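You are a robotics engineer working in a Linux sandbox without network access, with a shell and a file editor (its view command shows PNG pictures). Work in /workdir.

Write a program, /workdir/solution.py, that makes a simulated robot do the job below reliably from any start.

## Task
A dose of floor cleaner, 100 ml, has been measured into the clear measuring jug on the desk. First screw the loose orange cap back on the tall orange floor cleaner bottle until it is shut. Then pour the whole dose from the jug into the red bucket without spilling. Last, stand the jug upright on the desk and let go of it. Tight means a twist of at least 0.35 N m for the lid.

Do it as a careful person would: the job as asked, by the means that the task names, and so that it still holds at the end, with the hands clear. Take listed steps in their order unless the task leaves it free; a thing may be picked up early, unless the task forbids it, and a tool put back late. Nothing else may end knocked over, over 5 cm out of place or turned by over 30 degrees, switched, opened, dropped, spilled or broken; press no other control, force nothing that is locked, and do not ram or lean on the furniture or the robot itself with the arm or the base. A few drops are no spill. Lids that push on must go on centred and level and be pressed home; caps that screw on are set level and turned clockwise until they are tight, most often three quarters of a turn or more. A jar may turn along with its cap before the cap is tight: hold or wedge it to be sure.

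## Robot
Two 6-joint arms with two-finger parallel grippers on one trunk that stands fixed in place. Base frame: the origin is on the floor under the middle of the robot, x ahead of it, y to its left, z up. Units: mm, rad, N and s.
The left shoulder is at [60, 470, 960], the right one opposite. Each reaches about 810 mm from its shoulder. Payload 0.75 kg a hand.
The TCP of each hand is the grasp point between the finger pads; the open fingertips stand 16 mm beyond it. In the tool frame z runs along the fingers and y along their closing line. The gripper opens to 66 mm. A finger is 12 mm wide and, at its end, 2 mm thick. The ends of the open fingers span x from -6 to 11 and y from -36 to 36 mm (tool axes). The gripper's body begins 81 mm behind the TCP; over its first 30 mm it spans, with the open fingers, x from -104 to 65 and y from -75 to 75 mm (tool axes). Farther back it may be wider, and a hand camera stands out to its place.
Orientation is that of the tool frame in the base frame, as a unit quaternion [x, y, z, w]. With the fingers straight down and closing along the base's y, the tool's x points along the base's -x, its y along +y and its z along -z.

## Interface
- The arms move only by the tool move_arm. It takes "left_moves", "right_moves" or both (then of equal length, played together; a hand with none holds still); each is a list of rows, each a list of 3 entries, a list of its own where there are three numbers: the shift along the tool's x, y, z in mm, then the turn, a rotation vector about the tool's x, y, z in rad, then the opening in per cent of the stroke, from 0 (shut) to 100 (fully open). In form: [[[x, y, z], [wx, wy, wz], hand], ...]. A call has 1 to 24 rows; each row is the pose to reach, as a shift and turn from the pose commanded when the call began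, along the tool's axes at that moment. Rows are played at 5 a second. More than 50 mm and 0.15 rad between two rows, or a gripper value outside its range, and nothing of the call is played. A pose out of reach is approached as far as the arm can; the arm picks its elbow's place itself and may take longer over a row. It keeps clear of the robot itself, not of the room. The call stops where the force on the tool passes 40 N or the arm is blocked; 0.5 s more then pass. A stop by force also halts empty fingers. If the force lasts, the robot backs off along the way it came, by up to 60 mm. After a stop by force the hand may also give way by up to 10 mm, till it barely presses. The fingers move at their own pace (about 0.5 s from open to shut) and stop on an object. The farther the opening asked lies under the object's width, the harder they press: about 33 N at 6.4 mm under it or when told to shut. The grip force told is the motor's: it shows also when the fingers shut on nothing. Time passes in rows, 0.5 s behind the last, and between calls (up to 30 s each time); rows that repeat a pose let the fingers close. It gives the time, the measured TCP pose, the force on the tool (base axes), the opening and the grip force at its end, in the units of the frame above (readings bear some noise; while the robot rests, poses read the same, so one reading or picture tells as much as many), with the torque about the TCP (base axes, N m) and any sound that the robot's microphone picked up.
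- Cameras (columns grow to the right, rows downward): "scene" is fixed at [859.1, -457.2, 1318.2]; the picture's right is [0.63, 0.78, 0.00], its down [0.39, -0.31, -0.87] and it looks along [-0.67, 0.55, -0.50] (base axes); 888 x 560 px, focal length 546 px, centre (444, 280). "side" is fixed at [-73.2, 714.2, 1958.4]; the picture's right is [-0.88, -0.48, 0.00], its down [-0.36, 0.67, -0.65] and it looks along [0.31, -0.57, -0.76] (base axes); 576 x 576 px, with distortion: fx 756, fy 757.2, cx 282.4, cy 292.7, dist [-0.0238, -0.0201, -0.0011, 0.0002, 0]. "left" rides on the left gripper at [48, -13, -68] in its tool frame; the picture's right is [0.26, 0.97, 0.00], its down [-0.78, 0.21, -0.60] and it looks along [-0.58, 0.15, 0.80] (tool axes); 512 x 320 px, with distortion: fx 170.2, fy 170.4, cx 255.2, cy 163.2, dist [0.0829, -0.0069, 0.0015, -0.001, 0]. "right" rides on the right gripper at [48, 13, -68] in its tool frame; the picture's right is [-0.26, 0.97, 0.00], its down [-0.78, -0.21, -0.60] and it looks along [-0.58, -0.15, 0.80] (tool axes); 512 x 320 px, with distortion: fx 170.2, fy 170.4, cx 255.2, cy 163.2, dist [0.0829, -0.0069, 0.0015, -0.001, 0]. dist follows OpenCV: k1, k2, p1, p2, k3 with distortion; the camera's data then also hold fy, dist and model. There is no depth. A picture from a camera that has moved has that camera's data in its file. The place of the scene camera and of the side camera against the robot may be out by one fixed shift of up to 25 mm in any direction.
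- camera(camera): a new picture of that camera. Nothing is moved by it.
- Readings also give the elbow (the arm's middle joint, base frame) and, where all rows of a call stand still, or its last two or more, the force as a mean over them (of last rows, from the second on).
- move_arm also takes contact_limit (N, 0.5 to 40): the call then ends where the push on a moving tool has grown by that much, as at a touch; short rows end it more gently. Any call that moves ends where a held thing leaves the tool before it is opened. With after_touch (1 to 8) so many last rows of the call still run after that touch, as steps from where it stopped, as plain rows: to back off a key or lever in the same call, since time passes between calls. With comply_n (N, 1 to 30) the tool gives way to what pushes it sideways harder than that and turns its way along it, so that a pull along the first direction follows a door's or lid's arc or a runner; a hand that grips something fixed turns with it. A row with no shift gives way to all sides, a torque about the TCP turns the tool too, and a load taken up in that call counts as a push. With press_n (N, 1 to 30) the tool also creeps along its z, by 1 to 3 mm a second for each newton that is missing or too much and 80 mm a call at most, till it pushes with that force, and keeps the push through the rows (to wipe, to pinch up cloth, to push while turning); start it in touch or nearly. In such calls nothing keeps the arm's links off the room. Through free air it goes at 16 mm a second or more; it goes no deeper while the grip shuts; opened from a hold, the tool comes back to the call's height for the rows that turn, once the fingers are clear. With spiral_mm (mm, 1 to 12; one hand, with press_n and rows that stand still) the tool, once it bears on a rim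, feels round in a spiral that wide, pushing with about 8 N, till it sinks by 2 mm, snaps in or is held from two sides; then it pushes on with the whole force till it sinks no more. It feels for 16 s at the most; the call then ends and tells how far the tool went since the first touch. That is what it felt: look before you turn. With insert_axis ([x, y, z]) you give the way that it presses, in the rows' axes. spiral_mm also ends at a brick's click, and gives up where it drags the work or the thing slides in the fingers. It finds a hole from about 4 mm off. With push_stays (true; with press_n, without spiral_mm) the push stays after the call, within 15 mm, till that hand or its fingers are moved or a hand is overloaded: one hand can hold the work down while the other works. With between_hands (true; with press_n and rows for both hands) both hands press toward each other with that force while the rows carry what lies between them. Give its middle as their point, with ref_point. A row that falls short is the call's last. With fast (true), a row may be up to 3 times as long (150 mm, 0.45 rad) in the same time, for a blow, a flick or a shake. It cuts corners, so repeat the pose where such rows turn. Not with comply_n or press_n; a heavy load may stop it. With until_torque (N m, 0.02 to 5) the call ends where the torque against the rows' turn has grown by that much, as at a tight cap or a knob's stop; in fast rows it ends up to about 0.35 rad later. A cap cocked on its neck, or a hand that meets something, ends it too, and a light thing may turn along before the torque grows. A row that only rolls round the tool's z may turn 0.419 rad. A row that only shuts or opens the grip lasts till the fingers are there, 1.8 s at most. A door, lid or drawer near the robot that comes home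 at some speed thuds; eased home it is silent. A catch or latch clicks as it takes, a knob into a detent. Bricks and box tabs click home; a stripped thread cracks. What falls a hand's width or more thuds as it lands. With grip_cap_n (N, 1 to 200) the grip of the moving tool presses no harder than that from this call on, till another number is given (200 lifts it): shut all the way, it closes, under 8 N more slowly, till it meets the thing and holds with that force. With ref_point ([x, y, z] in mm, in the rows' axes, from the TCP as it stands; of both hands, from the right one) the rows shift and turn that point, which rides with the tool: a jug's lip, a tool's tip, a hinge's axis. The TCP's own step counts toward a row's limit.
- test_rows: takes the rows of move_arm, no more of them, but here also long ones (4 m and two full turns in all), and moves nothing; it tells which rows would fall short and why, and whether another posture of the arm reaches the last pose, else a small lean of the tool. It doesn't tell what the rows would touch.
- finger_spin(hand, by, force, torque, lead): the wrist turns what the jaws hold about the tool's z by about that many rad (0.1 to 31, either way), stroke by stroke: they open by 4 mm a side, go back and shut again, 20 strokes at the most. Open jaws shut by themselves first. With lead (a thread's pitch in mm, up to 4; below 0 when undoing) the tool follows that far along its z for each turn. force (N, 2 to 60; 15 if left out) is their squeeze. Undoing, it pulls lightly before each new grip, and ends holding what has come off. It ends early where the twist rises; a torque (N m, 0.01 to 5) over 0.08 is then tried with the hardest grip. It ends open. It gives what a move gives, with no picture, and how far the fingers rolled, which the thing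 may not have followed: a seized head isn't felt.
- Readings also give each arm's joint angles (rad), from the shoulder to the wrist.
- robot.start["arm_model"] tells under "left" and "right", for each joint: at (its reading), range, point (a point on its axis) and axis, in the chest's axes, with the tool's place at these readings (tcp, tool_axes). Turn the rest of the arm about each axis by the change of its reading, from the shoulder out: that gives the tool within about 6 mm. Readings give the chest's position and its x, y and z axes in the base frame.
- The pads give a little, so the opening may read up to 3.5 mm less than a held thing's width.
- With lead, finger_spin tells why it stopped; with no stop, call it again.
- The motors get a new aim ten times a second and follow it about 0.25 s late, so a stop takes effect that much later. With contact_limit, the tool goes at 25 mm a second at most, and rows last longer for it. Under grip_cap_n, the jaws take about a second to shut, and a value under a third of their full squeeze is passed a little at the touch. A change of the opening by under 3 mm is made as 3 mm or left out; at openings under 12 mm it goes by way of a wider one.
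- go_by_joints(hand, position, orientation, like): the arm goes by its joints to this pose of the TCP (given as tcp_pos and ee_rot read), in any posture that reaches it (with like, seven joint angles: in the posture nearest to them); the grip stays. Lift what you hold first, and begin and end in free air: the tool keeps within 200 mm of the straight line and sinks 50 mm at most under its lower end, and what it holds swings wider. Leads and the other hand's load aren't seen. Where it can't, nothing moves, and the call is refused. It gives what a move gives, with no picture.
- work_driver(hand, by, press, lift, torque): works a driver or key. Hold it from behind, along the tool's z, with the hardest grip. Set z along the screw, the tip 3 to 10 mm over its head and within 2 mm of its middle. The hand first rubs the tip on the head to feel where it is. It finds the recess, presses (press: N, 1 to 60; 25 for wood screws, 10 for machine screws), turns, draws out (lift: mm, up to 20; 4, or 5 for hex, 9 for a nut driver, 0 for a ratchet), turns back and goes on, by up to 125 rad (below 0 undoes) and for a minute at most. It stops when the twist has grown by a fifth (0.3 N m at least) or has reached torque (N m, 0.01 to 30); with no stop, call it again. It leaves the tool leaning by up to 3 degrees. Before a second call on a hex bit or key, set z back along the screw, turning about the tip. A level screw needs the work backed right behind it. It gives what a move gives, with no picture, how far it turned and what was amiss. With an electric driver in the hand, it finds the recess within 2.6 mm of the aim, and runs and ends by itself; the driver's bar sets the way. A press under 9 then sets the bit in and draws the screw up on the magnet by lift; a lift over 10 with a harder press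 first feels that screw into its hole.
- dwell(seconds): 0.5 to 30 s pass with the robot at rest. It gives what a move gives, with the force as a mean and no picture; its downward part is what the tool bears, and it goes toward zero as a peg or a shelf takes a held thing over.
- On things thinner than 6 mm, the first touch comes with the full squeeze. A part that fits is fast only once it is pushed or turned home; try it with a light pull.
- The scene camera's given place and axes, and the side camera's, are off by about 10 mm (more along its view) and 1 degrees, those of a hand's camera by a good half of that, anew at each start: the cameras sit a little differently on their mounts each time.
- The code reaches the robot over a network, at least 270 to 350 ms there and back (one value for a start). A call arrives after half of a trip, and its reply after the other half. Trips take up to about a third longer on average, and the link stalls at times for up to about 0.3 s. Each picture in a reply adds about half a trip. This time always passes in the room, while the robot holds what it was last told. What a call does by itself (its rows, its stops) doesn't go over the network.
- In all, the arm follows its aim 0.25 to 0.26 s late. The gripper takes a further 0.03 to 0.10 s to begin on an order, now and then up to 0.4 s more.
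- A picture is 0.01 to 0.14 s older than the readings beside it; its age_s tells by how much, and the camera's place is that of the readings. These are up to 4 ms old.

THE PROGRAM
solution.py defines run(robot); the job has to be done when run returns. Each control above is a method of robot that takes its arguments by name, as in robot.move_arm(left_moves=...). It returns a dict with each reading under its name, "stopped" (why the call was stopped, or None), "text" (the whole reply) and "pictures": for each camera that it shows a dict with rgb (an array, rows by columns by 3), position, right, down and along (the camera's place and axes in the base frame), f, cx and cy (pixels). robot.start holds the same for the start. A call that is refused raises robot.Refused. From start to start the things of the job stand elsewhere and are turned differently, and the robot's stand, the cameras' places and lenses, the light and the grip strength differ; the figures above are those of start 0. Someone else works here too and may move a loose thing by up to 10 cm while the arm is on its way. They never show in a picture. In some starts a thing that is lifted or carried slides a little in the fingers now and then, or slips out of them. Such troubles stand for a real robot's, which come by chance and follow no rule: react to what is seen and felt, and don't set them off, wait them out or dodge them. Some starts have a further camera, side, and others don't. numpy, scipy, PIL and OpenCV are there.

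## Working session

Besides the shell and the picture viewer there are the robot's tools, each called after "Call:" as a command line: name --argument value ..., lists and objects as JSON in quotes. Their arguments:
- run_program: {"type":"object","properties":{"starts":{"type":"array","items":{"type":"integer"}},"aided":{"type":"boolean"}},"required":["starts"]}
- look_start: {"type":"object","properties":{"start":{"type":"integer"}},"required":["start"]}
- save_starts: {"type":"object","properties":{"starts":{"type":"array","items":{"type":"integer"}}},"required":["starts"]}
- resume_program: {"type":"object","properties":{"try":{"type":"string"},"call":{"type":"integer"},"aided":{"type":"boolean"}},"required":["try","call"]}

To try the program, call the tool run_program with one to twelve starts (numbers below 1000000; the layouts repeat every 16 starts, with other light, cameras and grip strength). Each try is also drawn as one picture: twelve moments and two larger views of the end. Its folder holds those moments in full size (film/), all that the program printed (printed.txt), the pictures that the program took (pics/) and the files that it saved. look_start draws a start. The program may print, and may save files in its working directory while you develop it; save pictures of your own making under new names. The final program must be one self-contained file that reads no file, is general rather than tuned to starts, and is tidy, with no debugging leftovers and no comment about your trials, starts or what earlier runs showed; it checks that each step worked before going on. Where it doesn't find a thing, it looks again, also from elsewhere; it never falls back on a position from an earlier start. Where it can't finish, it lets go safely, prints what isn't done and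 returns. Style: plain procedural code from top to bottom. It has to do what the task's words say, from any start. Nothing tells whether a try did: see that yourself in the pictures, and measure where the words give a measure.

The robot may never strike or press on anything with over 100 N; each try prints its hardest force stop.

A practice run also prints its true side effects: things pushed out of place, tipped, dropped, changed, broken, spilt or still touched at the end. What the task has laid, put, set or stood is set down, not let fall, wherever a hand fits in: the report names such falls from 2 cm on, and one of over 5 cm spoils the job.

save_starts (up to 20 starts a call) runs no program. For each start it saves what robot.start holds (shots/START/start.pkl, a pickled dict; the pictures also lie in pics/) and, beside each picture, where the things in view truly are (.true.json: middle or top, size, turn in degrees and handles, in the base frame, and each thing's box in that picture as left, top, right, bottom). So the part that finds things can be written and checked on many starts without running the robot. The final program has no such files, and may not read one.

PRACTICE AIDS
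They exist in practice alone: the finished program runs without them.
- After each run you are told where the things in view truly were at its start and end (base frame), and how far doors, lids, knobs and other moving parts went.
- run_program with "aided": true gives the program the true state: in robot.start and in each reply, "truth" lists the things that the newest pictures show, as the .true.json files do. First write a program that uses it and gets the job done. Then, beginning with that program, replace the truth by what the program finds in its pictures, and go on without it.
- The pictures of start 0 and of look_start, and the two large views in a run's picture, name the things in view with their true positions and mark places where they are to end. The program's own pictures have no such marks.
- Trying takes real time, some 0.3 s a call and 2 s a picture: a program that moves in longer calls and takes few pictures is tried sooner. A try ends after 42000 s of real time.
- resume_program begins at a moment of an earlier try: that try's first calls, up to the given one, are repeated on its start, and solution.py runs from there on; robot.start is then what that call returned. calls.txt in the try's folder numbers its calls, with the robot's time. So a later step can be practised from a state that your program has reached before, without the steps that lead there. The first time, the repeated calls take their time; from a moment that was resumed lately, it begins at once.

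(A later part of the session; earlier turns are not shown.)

```bash
cd /workdir && cat src/c_find.py
```

```text
# ---------------------------------------------------------------- finding the things

DESK = 730.0
MOUTH, NECK_TOP, CAP_SEAT = 236.0, 248.0, 231.0
CAP_HEIGHT, JUG_HEIGHT, BUCKET_HEIGHT = 24.0, 145.0, 265.0
BOTTLE_RINGS = [ring(a, MOUTH - depth, b, power) for depth, a, b, power in (
    (236, 43.5, 25.2, 2.6), (228, 48.9, 30.2, 2.6), (84, 49.2, 30.5, 2.6), (71, 47.9, 28.8, 2.6), (56, 42.2, 25.2, 2.5),
    (37, 30.1, 21.8, 2.3), (24, 22.7, 18.5, 2.1), (12, 16.5, 16.5, 2), (0, 16.5, 16.5, 2))]
SOLIDS = dict(
    bucket=[np.vstack([ring(97, 0), ring(119, 252)]), np.vstack([ring(129.5, 252), ring(129.5, 262)])],
    bottle=[np.vstack(BOTTLE_RINGS[a:b]) for a, b in ((0, 6), (5, 8), (7, 9))],
    cap=[np.vstack([ring(19, 0), ring(19, 22), ring(17.5, CAP_HEIGHT)])],
    jug=[np.vstack([ring(46.2, 2), ring(48.4, 17.5)])])
SOLIDS.update(shut=[*SOLIDS['bottle'][:2], SOLIDS['cap'][0] + CAP_SEAT * UP], held=SOLIDS['cap'])
OVAL = ('bottle', 'shut')
COLOUR = dict(bucket='red', bottle='orange', cap='orange', jug='blue', shut='orange', held='warm')
EDGE_COLOUR = dict(COLOUR, cap='warm', held=None)


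def standing(points, spot):
    """Points of a thing's model when it stands on the desk at spot = (x, y, turn)."""
    c, s = np.cos(spot[2]), np.sin(spot[2])
    return points @ np.array([[c, s, 0], [-s, c, 0], [0, 0, 1]]) + [spot[0], spot[1], DESK]


def solid(name, spot):
    return [standing(part, spot) for part in SOLIDS[name]]


def search(view, name, near, radius, turns, step):
    """The spot within radius of near where the thing's colour best fills its outline and ends there."""
    shifts = np.arange(-radius, radius + 1, step)
    grid = np.stack(np.meshgrid(shifts, shifts, [0.0]), -1).reshape(-1, 1, 3)
    best = 0.0, None
    for turn in turns:
        points, normal = outline(view, solid(name, (*near[:2], turn)), 30)
        inset = normal * np.maximum(1.8, 5 * view['focal'][0] / np.linalg.norm(points - view['p'], axis=1))[:, None]
        uv = project(view, points + grid)
        clear = sample(view['clear'], uv)
        colour = view[COLOUR[name]]
        inner = (sample(colour, uv - inset) + sample(colour, uv - 2.2 * inset)) / 2
        score = (clear * (inner - sample(colour, uv + inset))).sum(1) / np.maximum(clear.sum(1), 0.6 * len(points))
        if score.max() > best[0]:
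            best = score.max(), np.r_[near[:2] + grid[score.argmax(), 0, :2], turn]
    return best


def search_desk(view, name):
    """Search all of the desk that the arms can work on."""
    turns = np.arange(4) * np.pi / 4 if name in OVAL else [0.0]
    tiles = [np.array([x, y], float) for x in range(260, 561, 100) for y in range(-400, 401, 100)]
    score, spot = max((search(view, name, tile, 50, turns, 7) for tile in tiles), key=lambda found: found[0])
    return search_near(view, name, spot, 12) if score > 0 else (score, spot)


def search_near(view, name, spot, radius):
    turns = spot[2] + (np.arange(-4, 4) * np.pi / 8 if name in OVAL else np.zeros(1))
    return search(view, name, spot, radius, turns, 3)


def levelled(view, fix):
    """The view with its camera raised by fix[0] and tipped about x and y by fix[1:]."""
    return dict(view, p=view['p'] + fix[0] * UP, R=rot([fix[1], fix[2], 0]) @ view['R'])


def edge_model(view, name, spot):
    """Model points of a thing's edges in this view, with their normals and the colour that ends there."""
    points, normal = outline(view, solid(name, spot), 50 if name in OVAL else 90)
    edges = [((points - [spot[0], spot[1], DESK]) @ rot_z(spot[2]), normal, EDGE_COLOUR[name])]
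    if name == 'bottle':
        uv = project(view, standing(BOTTLE_RINGS[-1], spot))
        edges.append((BOTTLE_RINGS[-1], normals(uv, np.roll(uv, -1, 0)), None))
    return edges


def fit(view, spots, fix=np.zeros(3), doubt=(7, 0.05, 0.05), spans=(10, 7, 5, 3, 2, 2)):
    """Fit the things' spots, and the camera's true height and tilt, to the edges in the picture.

    Gives the camera's fix, the spots and, for each thing, the share of its visible edges that matched."""
    names = list(spots)
    x = prior = np.concatenate([fix] + [spots[name] for name in names])
    for span in spans:
        seen, found = levelled(view, x[:3]), []
        for k, name in enumerate(names, 1):
            for points, normal, colour in edge_model(seen, name, x[3 * k:3 * k + 3]):
                uv = project(seen, standing(points, x[3 * k:3 * k + 3]))
                found.append((k, points, normal, *find_edges(view, uv, normal, span, colour), sample(view['clear'], uv)))

        def misses(x):
            camera = levelled(view, x[:3])
            return np.concatenate([((project(camera, standing(points, x[3 * k:3 * k + 3])) - edge) * normal).sum(1)
                                   for k, points, normal, edge, _, _ in found])

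        weight = np.concatenate([f[4] for f in found])
        x = solve(lambda x: misses(x) * weight / (0.2 * span), x, prior, np.r_[doubt, [40, 40, 0.4] * len(names)])
    owner, clear = np.concatenate([np.full(len(f[1]), f[0]) for f in found]), np.concatenate([f[5] for f in found])
    matched = (np.abs(misses(x)) < 1.0) & (weight > 0)
    share = {name: matched[owner == k].sum() / max(clear[owner == k].sum(), 0.4 * np.sum(owner == k))
             for k, name in enumerate(names, 1)}
    return x[:3], {name: x[3 * k:3 * k + 3] for k, name in enumerate(names, 1)}, share


def handle_direction(view, spot):
    """The heading of the jug's spout, from the faint haze of its handle and spout, and how clear that is."""
    bar = np.array([[-r, 0, z] for r, z in ((67, 133), (72, 133), (77, 133), (82, 132), (87, 130), (91, 126), (94, 121))])
    middle = np.vstack([bar + [0, 5, 0], bar - [0, 5, 0], [[64, 0, 145], [66, 0, 145], [68, 0, 145]]])
    beside = np.vstack([bar, bar, [[62, 0, 145], [64, 0, 145], [66, 0, 145]]])
    turns = np.radians(np.arange(0, 360, 2))
    uv = project(view, np.array([[standing(points, (*spot[:2], turn)) for turn in turns]
                                 for points in (middle, beside + [0, 17, 0], beside - [0, 17, 0])]))
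    haze, clear = sample(view['haze'], uv), sample(view['clear'], uv).min(0)
    left, right = haze[0] - haze[1], haze[0] - haze[2]
    on_liquid = sample(view['blue'], uv[1:]).min(0) > 0.7
    ridge = np.where(on_liquid, np.minimum(np.abs(left), np.abs(right)) * (left * right > 0), np.minimum(left, right))
    score = (np.clip(ridge / 0.08, -0.3, 1) * clear).mean(1)
    apart = wrap(turns - turns[score.argmax()])
    weight = np.maximum(score - 0.7 * score.max(), 0) * (np.abs(apart) < 0.25) + 1e-9 * (apart == 0)
    return turns[score.argmax()] + apart @ weight / weight.sum(), score.max() - score[np.abs(apart) > 0.35].max()


def find_things(view, guesses, radius, doubt):
    """Find the things named in guesses, each near its guess, or anywhere on the desk if it has none.

    Gives the camera's fix and the spots of those found. The jug's spot gets its heading only where that is clear."""
    spots, rest = {}, view
    for name in sorted(guesses, key=lambda name: name in ('cap', 'jug')):
        seen = rest if name in ('cap', 'jug') else view
        score, spot = search_desk(seen, name) if guesses[name] is None else search_near(seen, name, guesses[name], radius)
        if score > 0.42:
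            spots[name] = spot
            rest = rest if name in ('cap', 'jug') else hidden_by(rest, solid(name, spot), 1)
    fix = np.zeros(3)
    while spots:
        fix, fitted, share = fit(view, spots, doubt=doubt)
        worst = min(share, key=share.get)
        if share[worst] > 0.35:
            spots = fitted
            break
        del spots[worst]
    if 'jug' in spots:
        turn, clearness = handle_direction(levelled(view, fix), spots['jug'])
        spots['jug'][2] = turn if clearness > 0.2 else np.nan
    return fix, spots
```

```bash
cd /workdir && cat src/d_kin.py src/f_move.py
```

```text
# ---------------------------------------------------------------- the arms' geometry

SIDE = {'right': 1, 'left': -1}
UPPER_ARM, FOREARM, HAND, CRANK = 305.9, 300.0, 199.7, 0.196
LOWEST = np.array([-3.054, -1.815, CRANK, -3.054, -1.832, -3.054])
HIGHEST = np.array([3.054, 1.221, 3.106, 3.054, 2.199, 3.054])


def shoulder(hand):
    return np.array([60.0, -470.0 * SIDE[hand], 960.0])


def links(hand, q):
    """Elbow, wrist and tool axes for one or many sets of six joint angles."""
    q0, q1, q2, q3, q4, q5 = (q * [SIDE[hand], 1, 1, SIDE[hand], 1, SIDE[hand]]).T
    elbow = shoulder(hand) + UPPER_ARM * (rot_z(q0) @ rot_y(q1 + CRANK))[..., 2]
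    forearm = rot_z(q0) @ rot_y(q1 + q2)
    return elbow, elbow + FOREARM * forearm[..., 2], forearm @ rot_z(q3) @ rot_y(q4) @ rot_z(q5)


def forward(hand, q):
    _, wrist, R = links(hand, q)
    return wrist + HAND * R[..., 2], R


def inverse(hand, poses, like):
    """Joint angles along a row of poses, keeping the wrist posture nearest to the one before."""
    p, R = np.array([pose[0] for pose in poses], float), np.array([pose[1] for pose in poses])
    d = p - HAND * R[..., 2] - shoulder(hand)
    cosine = ((d ** 2).sum(1) - UPPER_ARM ** 2 - FOREARM ** 2) / (2 * UPPER_ARM * FOREARM)
    bend = np.where(cosine < 1, np.arccos(np.clip(cosine, -1, 1)), 1 - cosine)
    q0 = heading(d)
    q1 = np.arctan2(np.hypot(d[:, 0], d[:, 1]), d[:, 2]) - CRANK
    q1 -= np.arctan2(FOREARM * np.sin(bend), UPPER_ARM + FOREARM * np.cos(bend))
    M = (rot_z(q0) @ rot_y(q1 + bend + CRANK)).transpose(0, 2, 1) @ R
    q3, q4, q5 = heading(M[:, :, 2]), np.arccos(np.clip(M[:, 2, 2], -1, 1)), heading(M[:, 2] * [-1, 1, 1])
    s = SIDE[hand]
    plain, flipped = (np.column_stack([s * q0, q1, bend + CRANK, s * wrap(q3 + k * np.pi), (-1) ** k * q4,
                                       s * wrap(q5 + k * np.pi)]) for k in (0, 1))
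    path = []
    for a, b in zip(plain, flipped):
        like = a if abs(a[3] - like[3]) + abs(a[4] - like[4]) < abs(b[3] - like[3]) + abs(b[4] - like[4]) else b
        path.append(like)


def hand_down(yaw, lean=0.0):
    """Tool axes with the fingers down and leaning toward the heading yaw; the camera is on the other side."""
    return rot_z(yaw) @ rot_y(np.pi - lean)


def line(poses, step=20.0, turn=0.1):
    """Poses at short steps along straight lines through the given ones."""
    out = [poses[0]]
    for (p0, R0), (p1, R1) in zip(poses, poses[1:]):
        w = rot_vector(R0.T @ R1)
        n = int(np.ceil(max(np.linalg.norm(p1 - p0) / step, np.linalg.norm(w) / turn, 1)))
        shares = np.arange(1, n + 1)[:, None] / n
        out += zip(p0 + (p1 - p0) * shares, R0 @ rot(w * shares))
    return out


def joint_line(postures, turn=0.1):
    """Joint angles at short steps along straight lines through the given ones."""
    out = [postures[0]]
    for a, b in zip(postures, postures[1:]):
        n = int(np.linalg.norm((b - a) * [1.6, 1.6, 1.4, 1, 1, 1]) / turn) + 1
        out += list(np.linspace(a, b, n + 1)[1:])
    return np.array(out)


def hand_balls(width):
    """Balls (x, y, z, radius in tool axes) that cover the gripper; the first FINGER_BALLS are its fingers."""
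    h = width / 2
    fingers = [(4, h + 2, 8, 6), (3, h + 6, -10, 13), (12, h + 12, -32, 15), (-8, h + 12, -32, 15)]
    body = [(14, h + 15, -57, 18), (-14, h + 15, -57, 18), (0, 57, -90, 23), (0, 22, -92, 26), (52, 10, -80, 18)]
    pairs = [(x, s * y, z, r) for x, y, z, r in fingers + body for s in (-1, 1)]
    return np.array(pairs + [(-88, 0, -118, 31), (-48, 0, -125, 23), (0, 0, -125, 38), (0, 0, -165, 36)], float)


FINGER_BALLS = 8


def place_balls(hand, path, balls):
    """Centres (pose, ball, xyz) and radii of the tool's balls and of the forearm along a joint path."""
    elbow, wrist, R = links(hand, np.atleast_2d(path))
    on_tool = wrist[:, None] + (balls[:, :3] + HAND * UP) @ R.transpose(0, 2, 1)
    on_forearm = wrist[:, None] + (elbow - wrist)[:, None] * np.linspace(0, 1, 8)[:, None]
    return np.concatenate([on_tool, on_forearm], 1), np.r_[balls[:, 3], np.full(8, 38.0)]


def joint_room(path):
    """How far a joint path keeps from the joints' ends; negative if it passes one or the wrist must flip."""
    ends = np.minimum(path - LOWEST, HIGHEST - path) - [0, 0, 0.08, 0, 0, 0]
    return min(ends.min(), 0.8 - np.abs(np.diff(path, axis=0)).max(initial=0))


# ---------------------------------------------------------------- moving an arm

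class Failed(Exception):
    """A step went wrong in a way that it cannot put right by itself."""


def make_arm(robot, hand):
    arm = dict(robot=robot, hand=hand, grip=100.0, mount=np.zeros(6), mounts=[],
               lag_up=np.array([3, 0, 5, 2, 4, 4]) / 1000, lag_down=np.array([-5, -36, -17, -2, -6, -6]) / 1000)
    read(arm, robot.start)
    arm['aim'] = arm['q']
    return arm


def read(arm, reply):
    hand = arm['hand']
    arm['q'] = np.delete(np.array(reply[hand + '_joint angles'], float), 2)
    arm['p'], arm['R'] = np.array(reply[hand + '_tcp_pos'], float), Rotation.from_quat(reply[hand + '_ee_rot']).as_matrix()
    arm['width'], arm['torque'] = reply[hand + '_gripper_width'], np.array(reply[hand + '_wrist_torque'])


def play(arm, aims, **options):
    """Command a row of joint angles. False if the call was stopped."""
    hand, robot = arm['hand'], arm['robot']
    way = [arm['aim']]
    for aim in np.clip(aims, LOWEST + 0.02, HIGHEST - 0.02):
        (p0, R0), (p1, R1) = forward(hand, way[-1]), forward(hand, aim)
        n = int(max(np.linalg.norm(p1 - p0) / 42, np.linalg.norm(rot_vector(R0.T @ R1)) / 0.135)) + 1
        way += list(np.linspace(way[-1], aim, n + 1)[1:])
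    for k in range(1, len(way), 24):
        part = way[k:k + 24]
        p0, R0 = forward(hand, arm['aim'])
        rows = [[((p - p0) @ R0).tolist(), rot_vector(R0.T @ R).tolist(), float(arm['grip'])]
                for p, R in zip(*forward(hand, np.array(part)))]
        reply = robot.move_arm(**{hand + '_moves': rows}, **options)
        read(arm, reply)
        arm['aim'] = part[-1]
        if reply['stopped']:
            arm['aim'] = arm['q']
            return False
        if 'out of reach' in reply['text']:
            take_new_aim(arm)
            return False
    return True


def take_new_aim(arm):
    """Command the pose where the hand is, so that the commanded pose is known again."""
    q = arm['q'] + (arm['lag_up'] + arm['lag_down']) / 2
    p, R = forward(arm['hand'], q)
    read(arm, arm['robot'].go_by_joints(hand=arm['hand'], position=p.tolist(), like=np.insert(q, 2, 0).tolist(),
                                        orientation=Rotation.from_matrix(R).as_quat().tolist()))
    arm['aim'] = q


def follow(arm, path, free=True, **options):
    """Move along a joint path, leading each soft joint by the lag that it has in its direction of motion.

    The lags are learnt again after each move through free air."""
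    q, lag, sense, aims = arm['q'], arm['aim'] - arm['q'], np.zeros(6), []
    for goal in path:
        moving = np.abs(goal - q) > 0.0012
        sense = np.where(moving, np.sign(goal - q), sense)
        lag = np.where(sense > 0, arm['lag_up'], np.where(sense < 0, arm['lag_down'], lag))
        q = np.where(moving, goal, q)
        aims.append(q + lag)
    done = play(arm, aims + aims[-1:], **options)
    if done and free:
        seen = np.clip(arm['aim'] - arm['q'], [-0.02, -0.09, -0.06, -0.04, -0.04, -0.03], 0.04)
        arm['lag_up'] = np.where(sense > 0, seen, np.maximum(arm['lag_up'], seen))
        arm['lag_down'] = np.where(sense < 0, seen, np.minimum(arm['lag_down'], seen))
    return done


def glide(arm, p, R, step=25.0, exact=False, **options):
    """Move the tool straight to a pose; if exact, correct until it is within a millimetre."""
    path = inverse(arm['hand'], line([(arm['p'], arm['R']), (p, R)], step), arm['q'])
    if np.abs(np.diff(path, axis=0)).max() > 0.8 or np.any((path[-1] < LOWEST) | (path[-1] > HIGHEST)):
        raise Failed('a pose is out of reach')
    done = follow(arm, path[1:], **options)
    for _ in range(3 if exact else 0):
        if done and np.linalg.norm(arm['p'] - p) > 1.0:
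            done = follow(arm, path[-1:])
    return done


def set_grip(arm, width, **options):
    """Set the opening in mm, with 0 to squeeze."""
    arm['grip'] = width / 0.66
    play(arm, [arm['aim']] * 3, **options)
```

```bash
cd /workdir && cat dev/mot.py dev/env.py dev/tools.py dev/log.py
```

```text
import pickle
np.set_printoptions(precision=2, suppress=True, linewidth=170)
class Log:
    def __init__(self, robot):
        self.r = robot; self.start = robot.start; self.Refused = robot.Refused; self.n = 0
        self.f = open('log.pkl', 'wb'); pickle.dump(('start', {}, robot.start), self.f)
    def __getattr__(self, name):
        fn = getattr(self.r, name)
        def call(**kw):
            out = fn(**kw); self.n += 1
            pickle.dump((name, kw, out), self.f); self.f.flush()
            return out
        return call

def tool_frame(z, x):
    z = unit(z); x = unit(np.asarray(x, float) - z * np.dot(x, z))
    return np.column_stack([x, np.cross(z, x), z])
def down_frame(yaw, lean=0.0):
    return rot_z(yaw) @ rot_y(np.pi - lean)

def new_arm(robot, hand):
    arm = dict(robot=robot, hand=hand, grip=100.0, mount=np.zeros(6),
               lag_up=np.array([3, 0, 5, 2, 4, 4]) / 1000, lag_down=np.array([-5, -36, -17, -2, -6, -6]) / 1000)
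    take(arm, robot.start)
    arm['cmd'] = arm['p'], arm['R']
    return arm
def take(arm, reply):
    h = arm['hand']
    arm.update(p=np.array(reply[h + '_tcp_pos'], float), R=Rot.from_quat(reply[h + '_ee_rot']).as_matrix(), q=joints(reply, h),
               width=reply[h + '_gripper_width'], force=np.array(reply[h + '_force']), torque=np.array(reply[h + '_wrist_torque']),
               stopped=reply['stopped'], reply=reply)
def between(a, b, step, turn):
    w = logv(a[1].T @ b[1])
    n = int(max(1, np.ceil(np.linalg.norm(b[0] - a[0]) / step), np.ceil(np.linalg.norm(w) / turn)))
    return [(a[0] + (b[0] - a[0]) * k / n, a[1] @ rotv(w * k / n)) for k in range(1, n + 1)]
def play(arm, poses, **options):
    way = []
    for pose in poses:
        way += between(way[-1] if way else arm['cmd'], pose, 48, 0.145)
    while way:
        part, way = way[:24], way[24:]
        p0, R0 = arm['cmd']
        rows = [[(R0.T @ (p - p0)).tolist(), logv(R0.T @ R).tolist(), float(arm['grip'])] for p, R in part]
        take(arm, arm['robot'].move_arm(**{arm['hand'] + '_moves': rows}, **options))
        arm['cmd'] = part[-1]
        if arm['stopped']:
            arm['cmd'] = arm['p'], arm['R']
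            return False
    return True
def follow(arm, poses, learn=True, hold=0, **options):
    hand, q = arm['hand'], arm['q']
    lag = inverse(hand, *arm['cmd'], q) - q
    sense, cmds = np.zeros(6), []
    for p, R in poses:
        goal = inverse(hand, p, R, q)
        moving = np.abs(goal - q) > 0.0012
        sense = np.where(moving, np.sign(goal - q), sense)
        lag = np.where(sense > 0, arm['lag_up'], np.where(sense < 0, arm['lag_down'], lag))
        q = np.where(moving, goal, q)
        cmds.append(forward(hand, q + lag))
    ok = play(arm, cmds + cmds[-1:] * hold, **options)
    if ok and learn:
        seen = q + lag - arm['q']
        arm['lag_up'] = np.where(sense > 0, seen, np.maximum(arm['lag_up'], seen))
        arm['lag_down'] = np.where(sense < 0, seen, np.minimum(arm['lag_down'], seen))
    return ok
def glide(arm, p, R, step=30, turn=0.11, tol=None, **options):
    p = np.asarray(p, float)
    ok = follow(arm, between((arm['p'], arm['R']), (p, R), step, turn), **options)
    for _ in range(4 if tol else 0):
        if not ok or np.linalg.norm(arm['p'] - p) < tol: break
        ok = follow(arm, [(p, R)], hold=1)
    return ok
def set_grip(arm, percent, **options):
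    arm['grip'] = percent
    return play(arm, [arm['cmd']] * 2, **options)
def show(tag, arm, p=None):
    r = arm['reply']; h = arm['hand']
    extra = [l for l in r['text'].split('\n') if not l.startswith(('left_', 'right_', 'chest', 't:', 'right joints', 'left joints'))]
    print(tag, '#%d' % arm['robot'].n, 'p', arm['p'] if p is None else arm['p'] - p, 'z', arm['R'][:2, 2] * 57.3, 'q6 %.2f' % arm['q'][5], 'F', arm['force'], 'T', arm['torque'], 'w', arm['width'], 'g', r[h + '_grip_force'], arm['stopped'] or '', ' | '.join(extra))

MOUNT = {h: (np.array([47.55, 12.55 * s, -68.0]),
             np.array([[-0.2564 * s, 0.9666, 0], [-0.7757, -0.2057 * s, -0.5966], [-0.5767, -0.153 * s, 0.8025]]).T) for h, s in SIDE.items()}
def finger_edges(half=33.0):
    pts, ahead = [], []
    for s in (-1, 1):
        back, mid, front = np.array([[8.9, s * (half + 1.9), 12.4], [8.9, s * (half + .15), 12.4], [-0.9, s * (half + .15), 12.4]])
        for a, b, n in ((back + [6.6, s * 11.7, -30], back, 24), (mid, front, 12), (front, front + [-9.9, s * 2.4, -30], 24)):
            p = a + (b - a) * np.linspace(0.12, 0.88, n)[:, None]
            pts.append(p); ahead.append(p - s * unit(b - a))
    return np.vstack(pts), np.vstack(ahead)
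def mounted(view, hand, x):
    return dict(view, p=MOUNT[hand][0] + x[:3], R=rotv(x[3:]) @ MOUNT[hand][1])
def fit_mount(views, hand):
    pts, ahead = finger_edges()
    v0 = mounted(views[0], hand, np.zeros(6))
    nrm = normals(project(v0, pts), project(v0, ahead))
    light = np.sqrt(np.mean([v['img'].max(2) for v in views], 0))
    a = np.arange(-16, 16.1, 1.33)
    grid = np.stack(np.meshgrid(a, a, a), -1).reshape(-1, 3)
    uv = project(v0, pts[::2] - grid[:, None])
    score = np.clip(sample(light, uv + 3 * nrm[::2]) - sample(light, uv - 3 * nrm[::2]), -2, 3).mean(1)
    x = np.r_[grid[score.argmax()], 0, 0, 0]
    for span in (6, 4, 2, 2):
        hit, step = find_edges(-light ** 2, project(mounted(v0, hand, x), pts), nrm, span)
        w = np.clip((step - 8) / 25, 0, 1) / 0.3
        miss = lambda x: ((project(mounted(v0, hand, x), pts) - hit) * nrm).sum(1)
        x = solve(lambda x: w * miss(x), x, np.zeros(6), [5, 5, 5, .008, .008, .008])
    return x, np.mean((np.abs(miss(x)) < 0.7) & (w > 0))
def true_view(view, hand, mount):
    tool = view['R'] @ MOUNT[hand][1].T
    u, _, vt = np.linalg.svd(tool @ rotv(mount[3:]) @ MOUNT[hand][1])
    return dict(view, p=view['p'] + tool @ mount[:3], R=u @ vt)
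def snap(arm, calibrate=False):
    view = make_view(arm['robot'].camera(camera=arm['hand'])['pictures'][arm['hand']])
    if calibrate:
        arm['mount'], good = fit_mount([view], arm['hand']); print('mount', arm['mount'], good)
    return true_view(view, arm['hand'], arm['mount'])
def ring(r, z=0.0, n=72):
    a = np.arange(n) * 2 * np.pi / n
    return np.column_stack([r * np.cos(a), r * np.sin(a), np.full(n, z)])
def silhouette(view, P, n=90):
    """n evenly spread points of the convex outline of P: mixing weights (n x len P) and outward normals"""
    uv = project(view, P)
    k = cv2.convexHull(uv.astype(np.float32), returnPoints=False, clockwise=False)[:, 0]
    k = np.r_[k, k[0]]
    length = np.r_[0, np.cumsum(np.linalg.norm(np.diff(uv[k], axis=0), axis=1))]
    s = (np.arange(n) + 0.5) / n * length[-1]
    i = np.searchsorted(length, s) - 1
    t = (s - length[i]) / (length[i + 1] - length[i])
    mix = np.zeros((n, len(P)))
    mix[np.arange(n), k[i]] = 1 - t
    mix[np.arange(n), k[i + 1]] += t
    return mix, normals(uv[k[i]], uv[k[i + 1]])
def fit_solid(view, shape, x, sigma, spans, img=None, x0=None):
    x0 = np.array(x, float) if x0 is None else x0
    for span in spans:
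        mix, nrm = silhouette(view, shape(x))
        uv = project(view, mix @ shape(x))
        hit, step = find_edges(view['img'] if img is None else img, uv, nrm, span)
        w = np.clip((step - 6) / 15, 0, 1) * inside(view, uv) / 0.3
        miss = lambda x: ((project(view, mix @ shape(x)) - hit) * nrm).sum(1)
        x = solve(lambda x: w * miss(x), x, x0, sigma)
    return x, np.mean((np.abs(miss(x)) < 0.7) & (w > 0))
CAP = np.vstack([ring(19, 0), ring(19, 22), ring(17.5, 24)])
def fit_cap(view, c):
    return fit_solid(view, lambda x: CAP + x, c, [20, 20, 15], (12, 8, 4, 2, 2), view['img'][..., 0] - view['img'][..., 1])
def fit_mouth(view, c):
    return fit_solid(view, lambda x: ring(17.5) + x, c, [20, 20, 15], (12, 8, 4, 2, 2), -view['img'][..., :2].mean(2))
import sys; sys.path.insert(0,'/workdir/dev')
from tools import *
import time
for _f in sorted(glob.glob('/workdir/src/*.py')): exec(compile(open(_f).read(),_f,'exec'))
def shot(st):
    S=pickle.load(open(f'/workdir/shots/{st}/start.pkl','rb')); T={}
    for f in glob.glob(f'/workdir/shots/{st}/pics/*.true.json'):
        for t in json.load(open(f))['things']: T[t['name']]=t
    return S,spots_of(T.values())
def spots_of(ts):
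    o={}
    for t in ts:
        k={'cleaner bottle':'bottle','measuring jug':'jug','bucket':'bucket','lid':'cap'}.get(t['name'])
        if k:
            o[k]=np.r_[t['centre'][:2],np.radians(t['yaw'])]
            if k=='jug': o[k][2]+=np.pi; o[k][:2]+=14.7*toward(o[k][2])[:2]
    return o
def overlay(view,fix,spots,s=1,box=None):
    v=levelled(view,fix); im=view['image'].astype(np.uint8); off=(0,0)
    if box is not None: im=im[box[1]:box[3],box[0]:box[2]]; off=box[:2]
    im=big(im,s)
    for n,sp in spots.items():
        for pts,nr,c in edge_model(v,n,sp):
            uv=project(v,standing(pts,sp)); draw(im,uv[sample(view['clear'],uv)>.5][::2],s,off=off,dots=True)
    return im
import pickle, json, glob, sys, os
import numpy as np, cv2
from scipy.spatial.transform import Rotation as Rot
from scipy.optimize import least_squares
np.set_printoptions(precision=2, suppress=True, linewidth=170)
def load(d):
    out=[]
    if not d.startswith('runs'): d=sorted(glob.glob(f'/workdir/runs/{d}*'))[-1]
    with open(d+'/log.pkl','rb') as f:
        while True:
            try: out.append(pickle.load(f))
            except EOFError: break
    return out
def camR(c):
    R=np.column_stack([c['right'],c['down'],c['along']]); u,_,v=np.linalg.svd(R); return u@v
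def camK(c): return np.array([[c['f'],0,c['cx']],[0,c.get('fy',c['f']),c['cy']],[0,0,1.]]), np.array(c.get('dist',np.zeros(5)),float)
def proj(c,P,R=None,p=None):
    R=camR(c) if R is None else R; p=c['position'] if p is None else p
    X=(np.atleast_2d(P)-p)@R; K,d=camK(c)
    return cv2.projectPoints(X.reshape(-1,1,3).astype(float),np.zeros(3),np.zeros(3),K,d)[0].reshape(-1,2)
def circle(c,r,n=60):
    a=np.linspace(0,2*np.pi,n); return np.array(c,float)+r*np.column_stack([np.cos(a),np.sin(a),0*a])
def sheet(ims,cols,path='/workdir/dev/v.png'):
    h=max(i.shape[0] for i in ims); w=max(i.shape[1] for i in ims)
    ims=[np.pad(i if i.ndim==3 else np.dstack([i]*3),((0,h-i.shape[0]),(0,w-i.shape[1]),(0,0))) for i in ims]
    while len(ims)%cols: ims.append(np.zeros_like(ims[0]))
    cv2.imwrite(path,np.vstack([np.hstack(ims[i:i+cols]) for i in range(0,len(ims),cols)])[:,:,::-1])
def big(im,s): return cv2.resize(np.ascontiguousarray(im),None,fx=s,fy=s,interpolation=cv2.INTER_CUBIC)
def draw(im,uv,s=1,col=(0,255,0),off=(0,0),dots=False):
    q=np.round((((np.asarray(uv)-off)+0.5)*s-0.5)*16).clip(-1e6,1e6).astype(np.int32)
    if dots:
        for a in q: cv2.circle(im,tuple(int(v) for v in a),20,col,-1,cv2.LINE_AA,4)
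    else: cv2.polylines(im,[q],False,col,1,cv2.LINE_AA,4)
def pics(L): return [(i,n,c) for i,(name,kw,o) in enumerate(L) for n,c in (o.get('pictures') or {}).items()]
import pickle
np.set_printoptions(precision=2, suppress=True, linewidth=170)
class Log:
    def __init__(self, robot):
        self.r = robot; self.start = robot.start; self.Refused = robot.Refused; self.n = 0; self.last = robot.start
        self.f = open('log.pkl', 'wb'); pickle.dump(('start', {}, robot.start), self.f)
    def __getattr__(self, name):
        fn = getattr(self.r, name)
        def call(**kw):
            out = fn(**kw); self.n += 1
            if name != 'camera': self.last = out
            if name != 'camera' and (out.get('stopped') or 'out of reach' in out['text']): print('  !', self.n, [l[:200] for l in out['text'].split('\n') if 'reach' in l or 'stopped' in l])
            pickle.dump((name, kw, out), self.f); self.f.flush()
            return out
        return call
def show(tag, arm, p=None):
    r = arm['robot'].last; h = arm['hand']
    print(tag, '#%d' % arm['robot'].n, 'p', arm['p'] if p is None else arm['p'] - p, 'q', arm['q'][3:], 'F', np.array(r[h + '_force']), 'T', arm['torque'], 'w', arm['width'])
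def truth(robot, tag, cam, *names):
    for t in robot.camera(camera=cam).get('truth', []):
        if any(n in t['name'] for n in names): print(tag, t['name'], t.get('centre'), t.get('yaw'), t.get('tilt'), t.get('foot_top_z'))
```

```bash
cd /workdir && cat dev/e9.py dev/e10.py dev/e8.py dev/calib.py; cat runs/012_start1/printed.txt | head -50; cat runs/011_start1/printed.txt | head -60; cat runs/011_start1/calls.txt | head -70
```

```text
def run(robot):
    robot = Log(robot)
    A = make_arm(robot, 'right'); B = make_arm(robot, 'left')
    follow(B, joint_line([B['q'], inverse('left', [([280, 400, 1150], hand_down(0))], B['q'])[0]]))
    R = hand_down(0.3); m = np.array([359.3, -78.2, 0])
    for d in ([0, 0, 1100], [0, 0, 1050], [0, 40, 1050], [0, -40, 1050], [30, 0, 1050], [0, 0, 1020], [0, 0, 1003]):
        glide(A, m + d, R, exact=True); robot.camera(camera='right')
    set_grip(A, 0)
    glide(A, m + [17, 0, 1000], R, exact=True)
    for z in range(996, 965, -3):
        glide(A, m + [17, 0, z], R, free=False); print(z, A['p'][2], end=' | ')
        if A['p'][2] - z > 5: break
    print(); robot.camera(camera='right')
    glide(A, m + [0, 0, 1050], R); set_grip(A, 66)
    R = hand_down(-1.596); c = np.array([321.2,-179.2,754.7])
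    glide(A, at_height(c, 1050), R); glide(A, c + [0, 0, 30], R, exact=True); robot.camera(camera='right'); glide(A, c, R, exact=True); set_grip(A, 0)
    glide(A, at_height(c, 1030), R); R = hand_down(0.3)
    for off in ([0, 9], [0, 6], [6, 0], [0, 3], [0, 0]):
        glide(A, m + [*off, 1015], R, exact=True); truth(robot, 'hover', 'right', 'lid', 'cap')
        glide(A, m + [*off, 1003], R, exact=True)
        glide(A, m + [*off, 976], R, step=3, free=False); show(str(off), A, m); truth(robot, 'set', 'right', 'lid', 'cap', 'bottle')
    set_grip(A, 60); truth(robot, 'open', 'right', 'lid', 'cap', 'bottle')
    glide(A, m + [0, 0, 1020], R, exact=True); truth(robot, 'open', 'right', 'lid', 'cap', 'bottle')
    Rh = hand_down(np.radians(-18), np.radians(85)); g = np.array([357, -79, 925.]); pre = g - 70 * Rh[:, 2]
    q = inverse('left', [(pre + [0, 0, 150], Rh)], np.array([0, 0, 1, 0, -1, 0]))[0]
    follow(B, joint_line([B['q'], q])); show('high', B, pre); print(q); robot.camera(camera='left')
    glide(B, pre, Rh, exact=True); show('pre', B, pre); robot.camera(camera='left')
    glide(B, g - 45 * Rh[:, 2], Rh, exact=True); robot.camera(camera='left'); robot.camera(camera='side'); robot.camera(camera='right')
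def run(robot):
    robot = Log(robot)
    A = make_arm(robot, 'right'); B = make_arm(robot, 'left')
    follow(B, joint_line([B['q'], inverse('left', [([280, 400, 1150], hand_down(0))], B['q'])[0]]))
    m = np.array([330., -140, 1230])
    follow(A, joint_line([A['q'], inverse('right', [([250, -300, 1200], hand_down(0))], A['q'])[0]]))
    m = np.array([300., -140, 1150])
    for flip in (0, 1):
        az = np.radians(-45)
        for yaw in (0, 1.57, -1.57):
            glide(A, m, hand_down(az + np.pi / 2 + yaw)); set_grip(A, 38)
            for el in (0, 15):
                Rh = hand_down(az, np.radians(90 - el)) @ rot_z(np.pi * flip); out = []
                q = inverse('left', [(m - [0, 0, 40] - 170 * Rh[:, 2], Rh)], np.array([0, 0, 1, 0, -1, 0]))[0]
                follow(B, joint_line([B['q'], q]))
                p0, R0 = forward('left', B['aim'])
                for dz in (30, 45, 60, 75):
                    goal = A['p'] - [0, 0, dz]
                    rows = [[((goal - d * Rh[:, 2] - p0) @ R0).tolist(), rot_vector(R0.T @ Rh).tolist(), 100.] for d in (120, 60, 30, 20, 10, 0)]
                    t = robot.test_rows(left_moves=rows)['text']
                    qq = inverse('left', [(goal, Rh)], B['q'])
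                    a, ra = place_balls('left', qq, hand_balls(66)); b, rb = place_balls('right', A['q'], hand_balls(38))
                    D = np.linalg.norm(a[0][:, None] - b[0], axis=2) - ra[:, None] - rb
                    print(flip, yaw, el, dz, round(D.min()), np.array(np.unravel_index(D.argmin(), D.shape)), t[:150].replace('\n', ' '))
def jugtruth(robot, tag, cam='scene'):
    r = robot.camera(camera=cam)
    for t in r.get('truth', []) if isinstance(r.get('truth'), list) else r.get('truth', {}).get('things', []):
        if 'jug' in t['name']: print(tag, {k: v for k, v in t.items() if k not in ('name', 'box', 'size')})
def run(robot):
    robot = Log(robot)
    A = new_arm(robot, 'right'); B = new_arm(robot, 'left')
    glide(A, [300, -400, 1150], down_frame(0.0))
    R = down_frame(0, 0.3)
    p = np.array([283., 39, 850])
    glide(B, [265, 40, 1080], R); snap(B, True)
    set_grip(B, 70)
    glide(B, p - R[:, 2] * 70, R, tol=1); snap(B)
    glide(B, p, R, tol=1); show('dn', B); snap(B); jugtruth(robot, 'dn', 'left')
    set_grip(B, 0); show('shut', B); jugtruth(robot, 'shut', 'left')
    glide(B, p + [0, 0, 40], R); show('lift', B); jugtruth(robot, 'lift', 'left')
    glide(B, [280, 40, 1180], R); show('lift', B); jugtruth(robot, 'up', 'left'); robot.camera(camera='side')
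    yaw = 2.6
    lip = np.array([414, 252, 1170.])
    off = R.T @ np.array([431 - 283, 0, 875 - 850.])
    R1 = down_frame(1.3, 0.3)
    glide(B, lip - R1 @ off, R1); 
    R1 = down_frame(yaw, 0.3)
    glide(B, lip - R1 @ off, R1); show('over', B); jugtruth(robot, 'over', 'left'); robot.camera(camera='scene')
    for a, z in ((0.5, 1150), (1.0, 1110), (1.3, 1080), (1.5, 1060), (1.7, 1050), (1.9, 1050)):
        R1 = down_frame(yaw, 0.3 - a)
        glide(B, np.r_[lip[:2], z] - R1 @ off, R1, turn=0.06); show('tilt %.0f' % (a * 57.3), B); jugtruth(robot, 'tilt', 'left')
    robot.camera(camera='side'); robot.camera(camera='scene')
    for a, z in ((1.3, 1080), (0.5, 1150), (0, 1170)):
        R1 = down_frame(yaw, 0.3 - a)
        glide(B, np.r_[lip[:2], z] - R1 @ off, R1)
    jugtruth(robot, 'back', 'left')
    R1 = down_frame(1.3, 0.3)
    glide(B, lip - R1 @ off, R1); 
    glide(B, [280, 40, 1180], R)
    glide(B, p + [0, 0, 20], R)
    glide(B, p, R, step=5); show('set', B); jugtruth(robot, 'set', 'left')
    set_grip(B, 70); glide(B, p - R[:, 2] * 150, R)
exec(open('/workdir/dev/env.py').read())
D=[]
for st in range(16):
    S,T=shot(st); v=make_view(S['pictures']['scene']); sp={}
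    for n in ('bucket','bottle','jug'): sp[n]=search_near(v,n,T[n],45)[1]
    fix,sp,q=fit(v,sp,doubt=(15,.015,.015))
    D.append((v,T,np.r_[T['bottle'][:2]-sp['bottle'][:2],fix,0]))
print([round(np.degrees(d[1]['bucket'][2])) for d in D])
# shape: bucket r0,r1,rim, dzrim, offx, offy ; jug r0, r1, h, off ; bottle scale
s=np.array([95,119,127,0,0,0,44,45.5,17,0,1.]); s0=s.copy(); X=np.array([d[2] for d in D])
def models(s):
    return dict(bucket=[np.vstack([ring(s[0],0),ring(s[1],255)])+[s[4],s[5],0],np.vstack([ring(s[2],255+s[3]),ring(s[2],265+s[3])])+[s[4],s[5],0]],
      jug=[np.vstack([ring(s[6],2),ring(s[7],s[8])])+[s[9],0,0]], bottle=[p*s[10] for p in SOLIDS['bottle']])
def cam(v,x): return dict(v,p=v['p']+x[:3],R=rot(x[3:])@v['R'])
for span in (5,5,4,3,3,2,2,2):
    obs=[]; M=models(s); dM=[models(s+d) for d in np.eye(len(s))]
    for (v,T,_),x in zip(D,X):
        c=cam(v,x); o=[]
        for n in M:
            pts,nr=outline(c,[standing(p,T[n]) for p in M[n]],90); uv=project(c,pts); e,w=find_edges(v,uv,nr,span,COLOUR[n])
            allp=standing(np.vstack(M[n]),T[n]); k=np.linalg.norm(pts[:,None]-allp,axis=2).argmin(1)
            J=np.stack([standing(np.vstack(d[n]),T[n])[k]-allp[k] for d in dM],-1); o.append((pts,J,nr,e,w))
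        obs.append([np.concatenate(a) for a in zip(*o)])
    sc=s.copy()
    res=lambda z:np.concatenate([((project(cam(d[0],x),p+J@(z[:11]-sc))-e)*nr).sum(1)*w/(0.25*span) for d,x,(p,J,nr,e,w) in zip(D,z[11:].reshape(-1,6),obs)])
    z=solve(res,np.r_[s,X.ravel()],np.r_[s0,np.zeros(96)],np.r_[5,5,5,2,5,5,3,3,4,3,.05,np.tile([15,15,15,.012,.012,.012],16)])
    s=z[:11]; X=z[11:].reshape(-1,6)
print(s, np.median(np.abs(res(z))), X.mean(0), X.std(0))
0 0 0 30 14 [18 13] every row is in reach
0 0 0 45 23 [18 13] every row is in reach
0 0 0 60 33 [18 13] every row is in reach
0 0 0 75 43 [18  7] every row is in reach
0 0 15 30 -20 [18 13] every row is in reach
0 0 15 45 -15 [18 13] every row is in reach
0 0 15 60 -6 [18 13] every row is in reach
0 0 15 75 6 [18 13] every row is in reach
0 1.57 0 30 5 [18 18] every row is in reach
0 1.57 0 45 19 [18 18] every row is in reach
0 1.57 0 60 33 [18 18] every row is in reach
0 1.57 0 75 47 [18 18] every row is in reach
0 1.57 15 30 -29 [18 18] every row is in reach
0 1.57 15 45 -14 [18 18] every row is in reach
0 1.57 15 60 0 [18 18] every row is in reach
0 1.57 15 75 15 [18 18] every row is in reach
0 -1.57 0 30 12 [3 1] every row is in reach
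0 -1.57 0 45 25 [3 1] every row is in reach
0 -1.57 0 60 36 [7 1] every row is in reach
0 -1.57 0 75 46 [18 17] every row is in reach
0 -1.57 15 30 -8 [18 16] every row is in reach
0 -1.57 15 45 -7 [18 17] every row is in reach
0 -1.57 15 60 -1 [18 17] every row is in reach
0 -1.57 15 75 8 [18 17] every row is in reach
1 0 0 30 17 [17  5] every row is in reach
1 0 0 45 22 [17  5] every row is in reach
1 0 0 60 27 [17  3] every row is in reach
1 0 0 75 34 [17  3] every row is in reach
1 0 15 30 -2 [16 11] every row is in reach
1 0 15 45 0 [17  5] every row is in reach
1 0 15 60 6 [17  5] every row is in reach
1 0 15 75 11 [17  3] every row is in reach
1 1.57 0 30 11 [3 1] every row is in reach
1 1.57 0 45 22 [3 1] every row is in reach
1 1.57 0 60 35 [3 1] every row is in reach
1 1.57 0 75 49 [5 1] every row is in reach
1 1.57 15 30 9 [3 1] every row is in reach
1 1.57 15 45 19 [3 1] every row is in reach
1 1.57 15 60 30 [17  7] every row is in reach
1 1.57 15 75 36 [17  7] every row is in reach
1 -1.57 0 30 8 [2 1] every row is in reach
1 -1.57 0 45 20 [2 1] every row is in reach
1 -1.57 0 60 33 [4 1] every row is in reach
1 -1.57 0 75 45 [4 1] every row is in reach
1 -1.57 15 30 5 [17 16] every row is in reach
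1 -1.57 15 45 16 [4 1] every row is in reach
1 -1.57 15 60 25 [4 1] every row is in reach
1 -1.57 15 75 33 [17  2] every row is in reach
996 995.6 | 993 993.2 | 990 993.3 | 987 992.7 | 
hover lid [360.0, -70.0, 1001.0] 20.0 1 [989.0, 1014.0]
  ! 62 ['stopped in row 11 (right hand): the force on the tool passed its limit at 40 N (the readings are from after the stop); the commanded pose is now the measured one']
[0, 9] #62 p [   0.9    9.  1003.2] q [0.   1.51 0.63] F [3.2 4.1 2.8] T [ 0.02 -0.11  0.01] w 37.6
set cleaner bottle [357.0, -78.0, 854.0] 162.0 0 [730.0, 978.0]
set lid [361.0, -68.0, 991.0] 20.0 3 [978.0, 1004.0]
hover lid [359.0, -73.0, 1003.0] 20.0 2 [990.0, 1015.0]
  ! 68 ['stopped in row 8 (right hand): the force on the tool passed its limit at 40 N (the readings are from after the stop); the commanded pose is now the measured one']
[0, 6] #68 p [   0.3    6.  1002. ] q [-0.    1.54  0.63] F [-0.9 -1.  -2.1] T [ 0.28 -0.21 -0.02] w 37.8
set cleaner bottle [357.0, -79.0, 854.0] 162.0 0 [730.0, 978.0]
set lid [360.0, -72.0, 990.0] 20.0 0 [978.0, 1002.0]
hover lid [366.0, -79.0, 1000.0] 20.0 3 [986.0, 1013.0]
[6, 0] #76 p [   6.    -0.1 1001.9] q [0.   1.52 0.61] F [11.5 14.2 20.5] T [-0.58  0.51 -0.01] w 37.8
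set cleaner bottle [357.0, -79.0, 854.0] 162.0 0 [730.0, 978.0]
set lid [366.0, -78.0, 990.0] 20.0 0 [978.0, 1002.0]
hover lid [358.0, -76.0, 1004.0] 20.0 3 [991.0, 1017.0]
  ! 87 ['stopped in row 10 (right hand): the force on the tool passed its limit at 40 N (the readings are from after the stop); the commanded pose is now the measured one']
[0, 3] #87 p [   0.4    2.1 1001.8] q [-0.    1.52  0.62] F [ 3.   3.3 -0.9] T [ 0.27 -0.16 -0.02] w 37.8
set cleaner bottle [357.0, -79.0, 854.0] 162.0 0 [730.0, 978.0]
set lid [360.0, -76.0, 990.0] 20.0 0 [978.0, 1002.0]
hover lid [358.0, -80.0, 1001.0] 20.0 3 [987.0, 1014.0]
[0, 0] #96 p [  -0.2   -0.3 1002. ] q [0.   1.51 0.61] F [ 9.4 12.9 21.3] T [-0.63  0.47  0.  ] w 37.8
set cleaner bottle [357.0, -79.0, 854.0] 162.0 0 [730.0, 978.0]
set lid [359.0, -78.0, 990.0] 20.0 0 [978.0, 1002.0]
open cleaner bottle [357.0, -79.0, 854.0] 162.0 0 [730.0, 978.0]
open lid [361.0, -77.0, 984.0] 19.0 18 [966.0, 1001.0]
open cleaner bottle [357.0, -79.0, 854.0] 162.0 0 [730.0, 978.0]
open lid [361.0, -77.0, 984.0] 19.0 18 [966.0, 1001.0]
  ! 106 ['left hand out of reach, approached as far as the arm can: row 3 (row 3: the arm would meet the other arm; short by 5.0 mm and 0.017 rad)']
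high #107 p [ 67.02  31.25 283.6 ] q [ 0.82  0.16 -0.5 ] F [-5.3  6.8 -2.3] T [-0.28 -0.09  0.31] w 65.9
[ 1.48  0.46  1.47  1.51 -1.16 -1.22]
Traceback (most recent call last):
  File "solution.py", line 387, in run
    glide(B, pre, Rh, exact=True); show('pre', B, pre); robot.camera(camera='left')
    ~~~~~^^^^^^^^^^^^^^^^^^^^^^^^
  File "solution.py", line 326, in glide
    raise Failed('a pose is out of reach')
<run_path>.Failed: a pose is out of reach
1 5.5 s move_arm
2 9.9 s move_arm
3 11.1 s move_arm
4 11.4 s camera
5 13.1 s move_arm
6 14.3 s move_arm
7 14.7 s camera
8 16.3 s move_arm
9 17.5 s move_arm
10 18.7 s move_arm
11 19.9 s move_arm
12 20.2 s camera
13 22.1 s move_arm
14 23.4 s move_arm
15 24.6 s move_arm
16 25.9 s move_arm
17 26.2 s camera
18 27.7 s move_arm
19 29.0 s move_arm
20 30.2 s move_arm
21 31.4 s move_arm
22 31.7 s camera
23 33.4 s move_arm
24 34.6 s move_arm
25 35.8 s move_arm
26 37.0 s move_arm
27 37.2 s camera
28 38.6 s move_arm
29 39.8 s move_arm
30 41.0 s move_arm
31 42.2 s move_arm
32 42.6 s camera
33 44.6 s move_arm
34 45.8 s move_arm
35 47.0 s move_arm
36 48.2 s move_arm
37 49.4 s move_arm
38 50.6 s move_arm
39 51.8 s move_arm
40 53.0 s move_arm
41 54.3 s move_arm
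42 54.6 s camera
43 56.6 s move_arm
44 58.4 s move_arm
45 63.4 s move_arm
46 66.7 s move_arm
47 67.9 s move_arm
48 69.1 s move_arm
49 70.3 s move_arm
50 70.6 s camera
51 72.2 s move_arm
52 73.4 s move_arm
53 74.7 s move_arm
54 76.3 s move_arm
55 79.5 s move_arm
56 84.3 s move_arm
57 85.5 s move_arm
58 86.8 s move_arm
59 88.0 s move_arm
60 88.3 s camera
61 89.6 s move_arm
62 92.9 s move_arm
63 93.2 s camera
64 94.5 s move_arm
65 95.8 s move_arm
66 96.1 s camera
67 97.4 s move_arm
68 99.7 s move_arm
69 100.0 s camera
70 101.4 s move_arm
```

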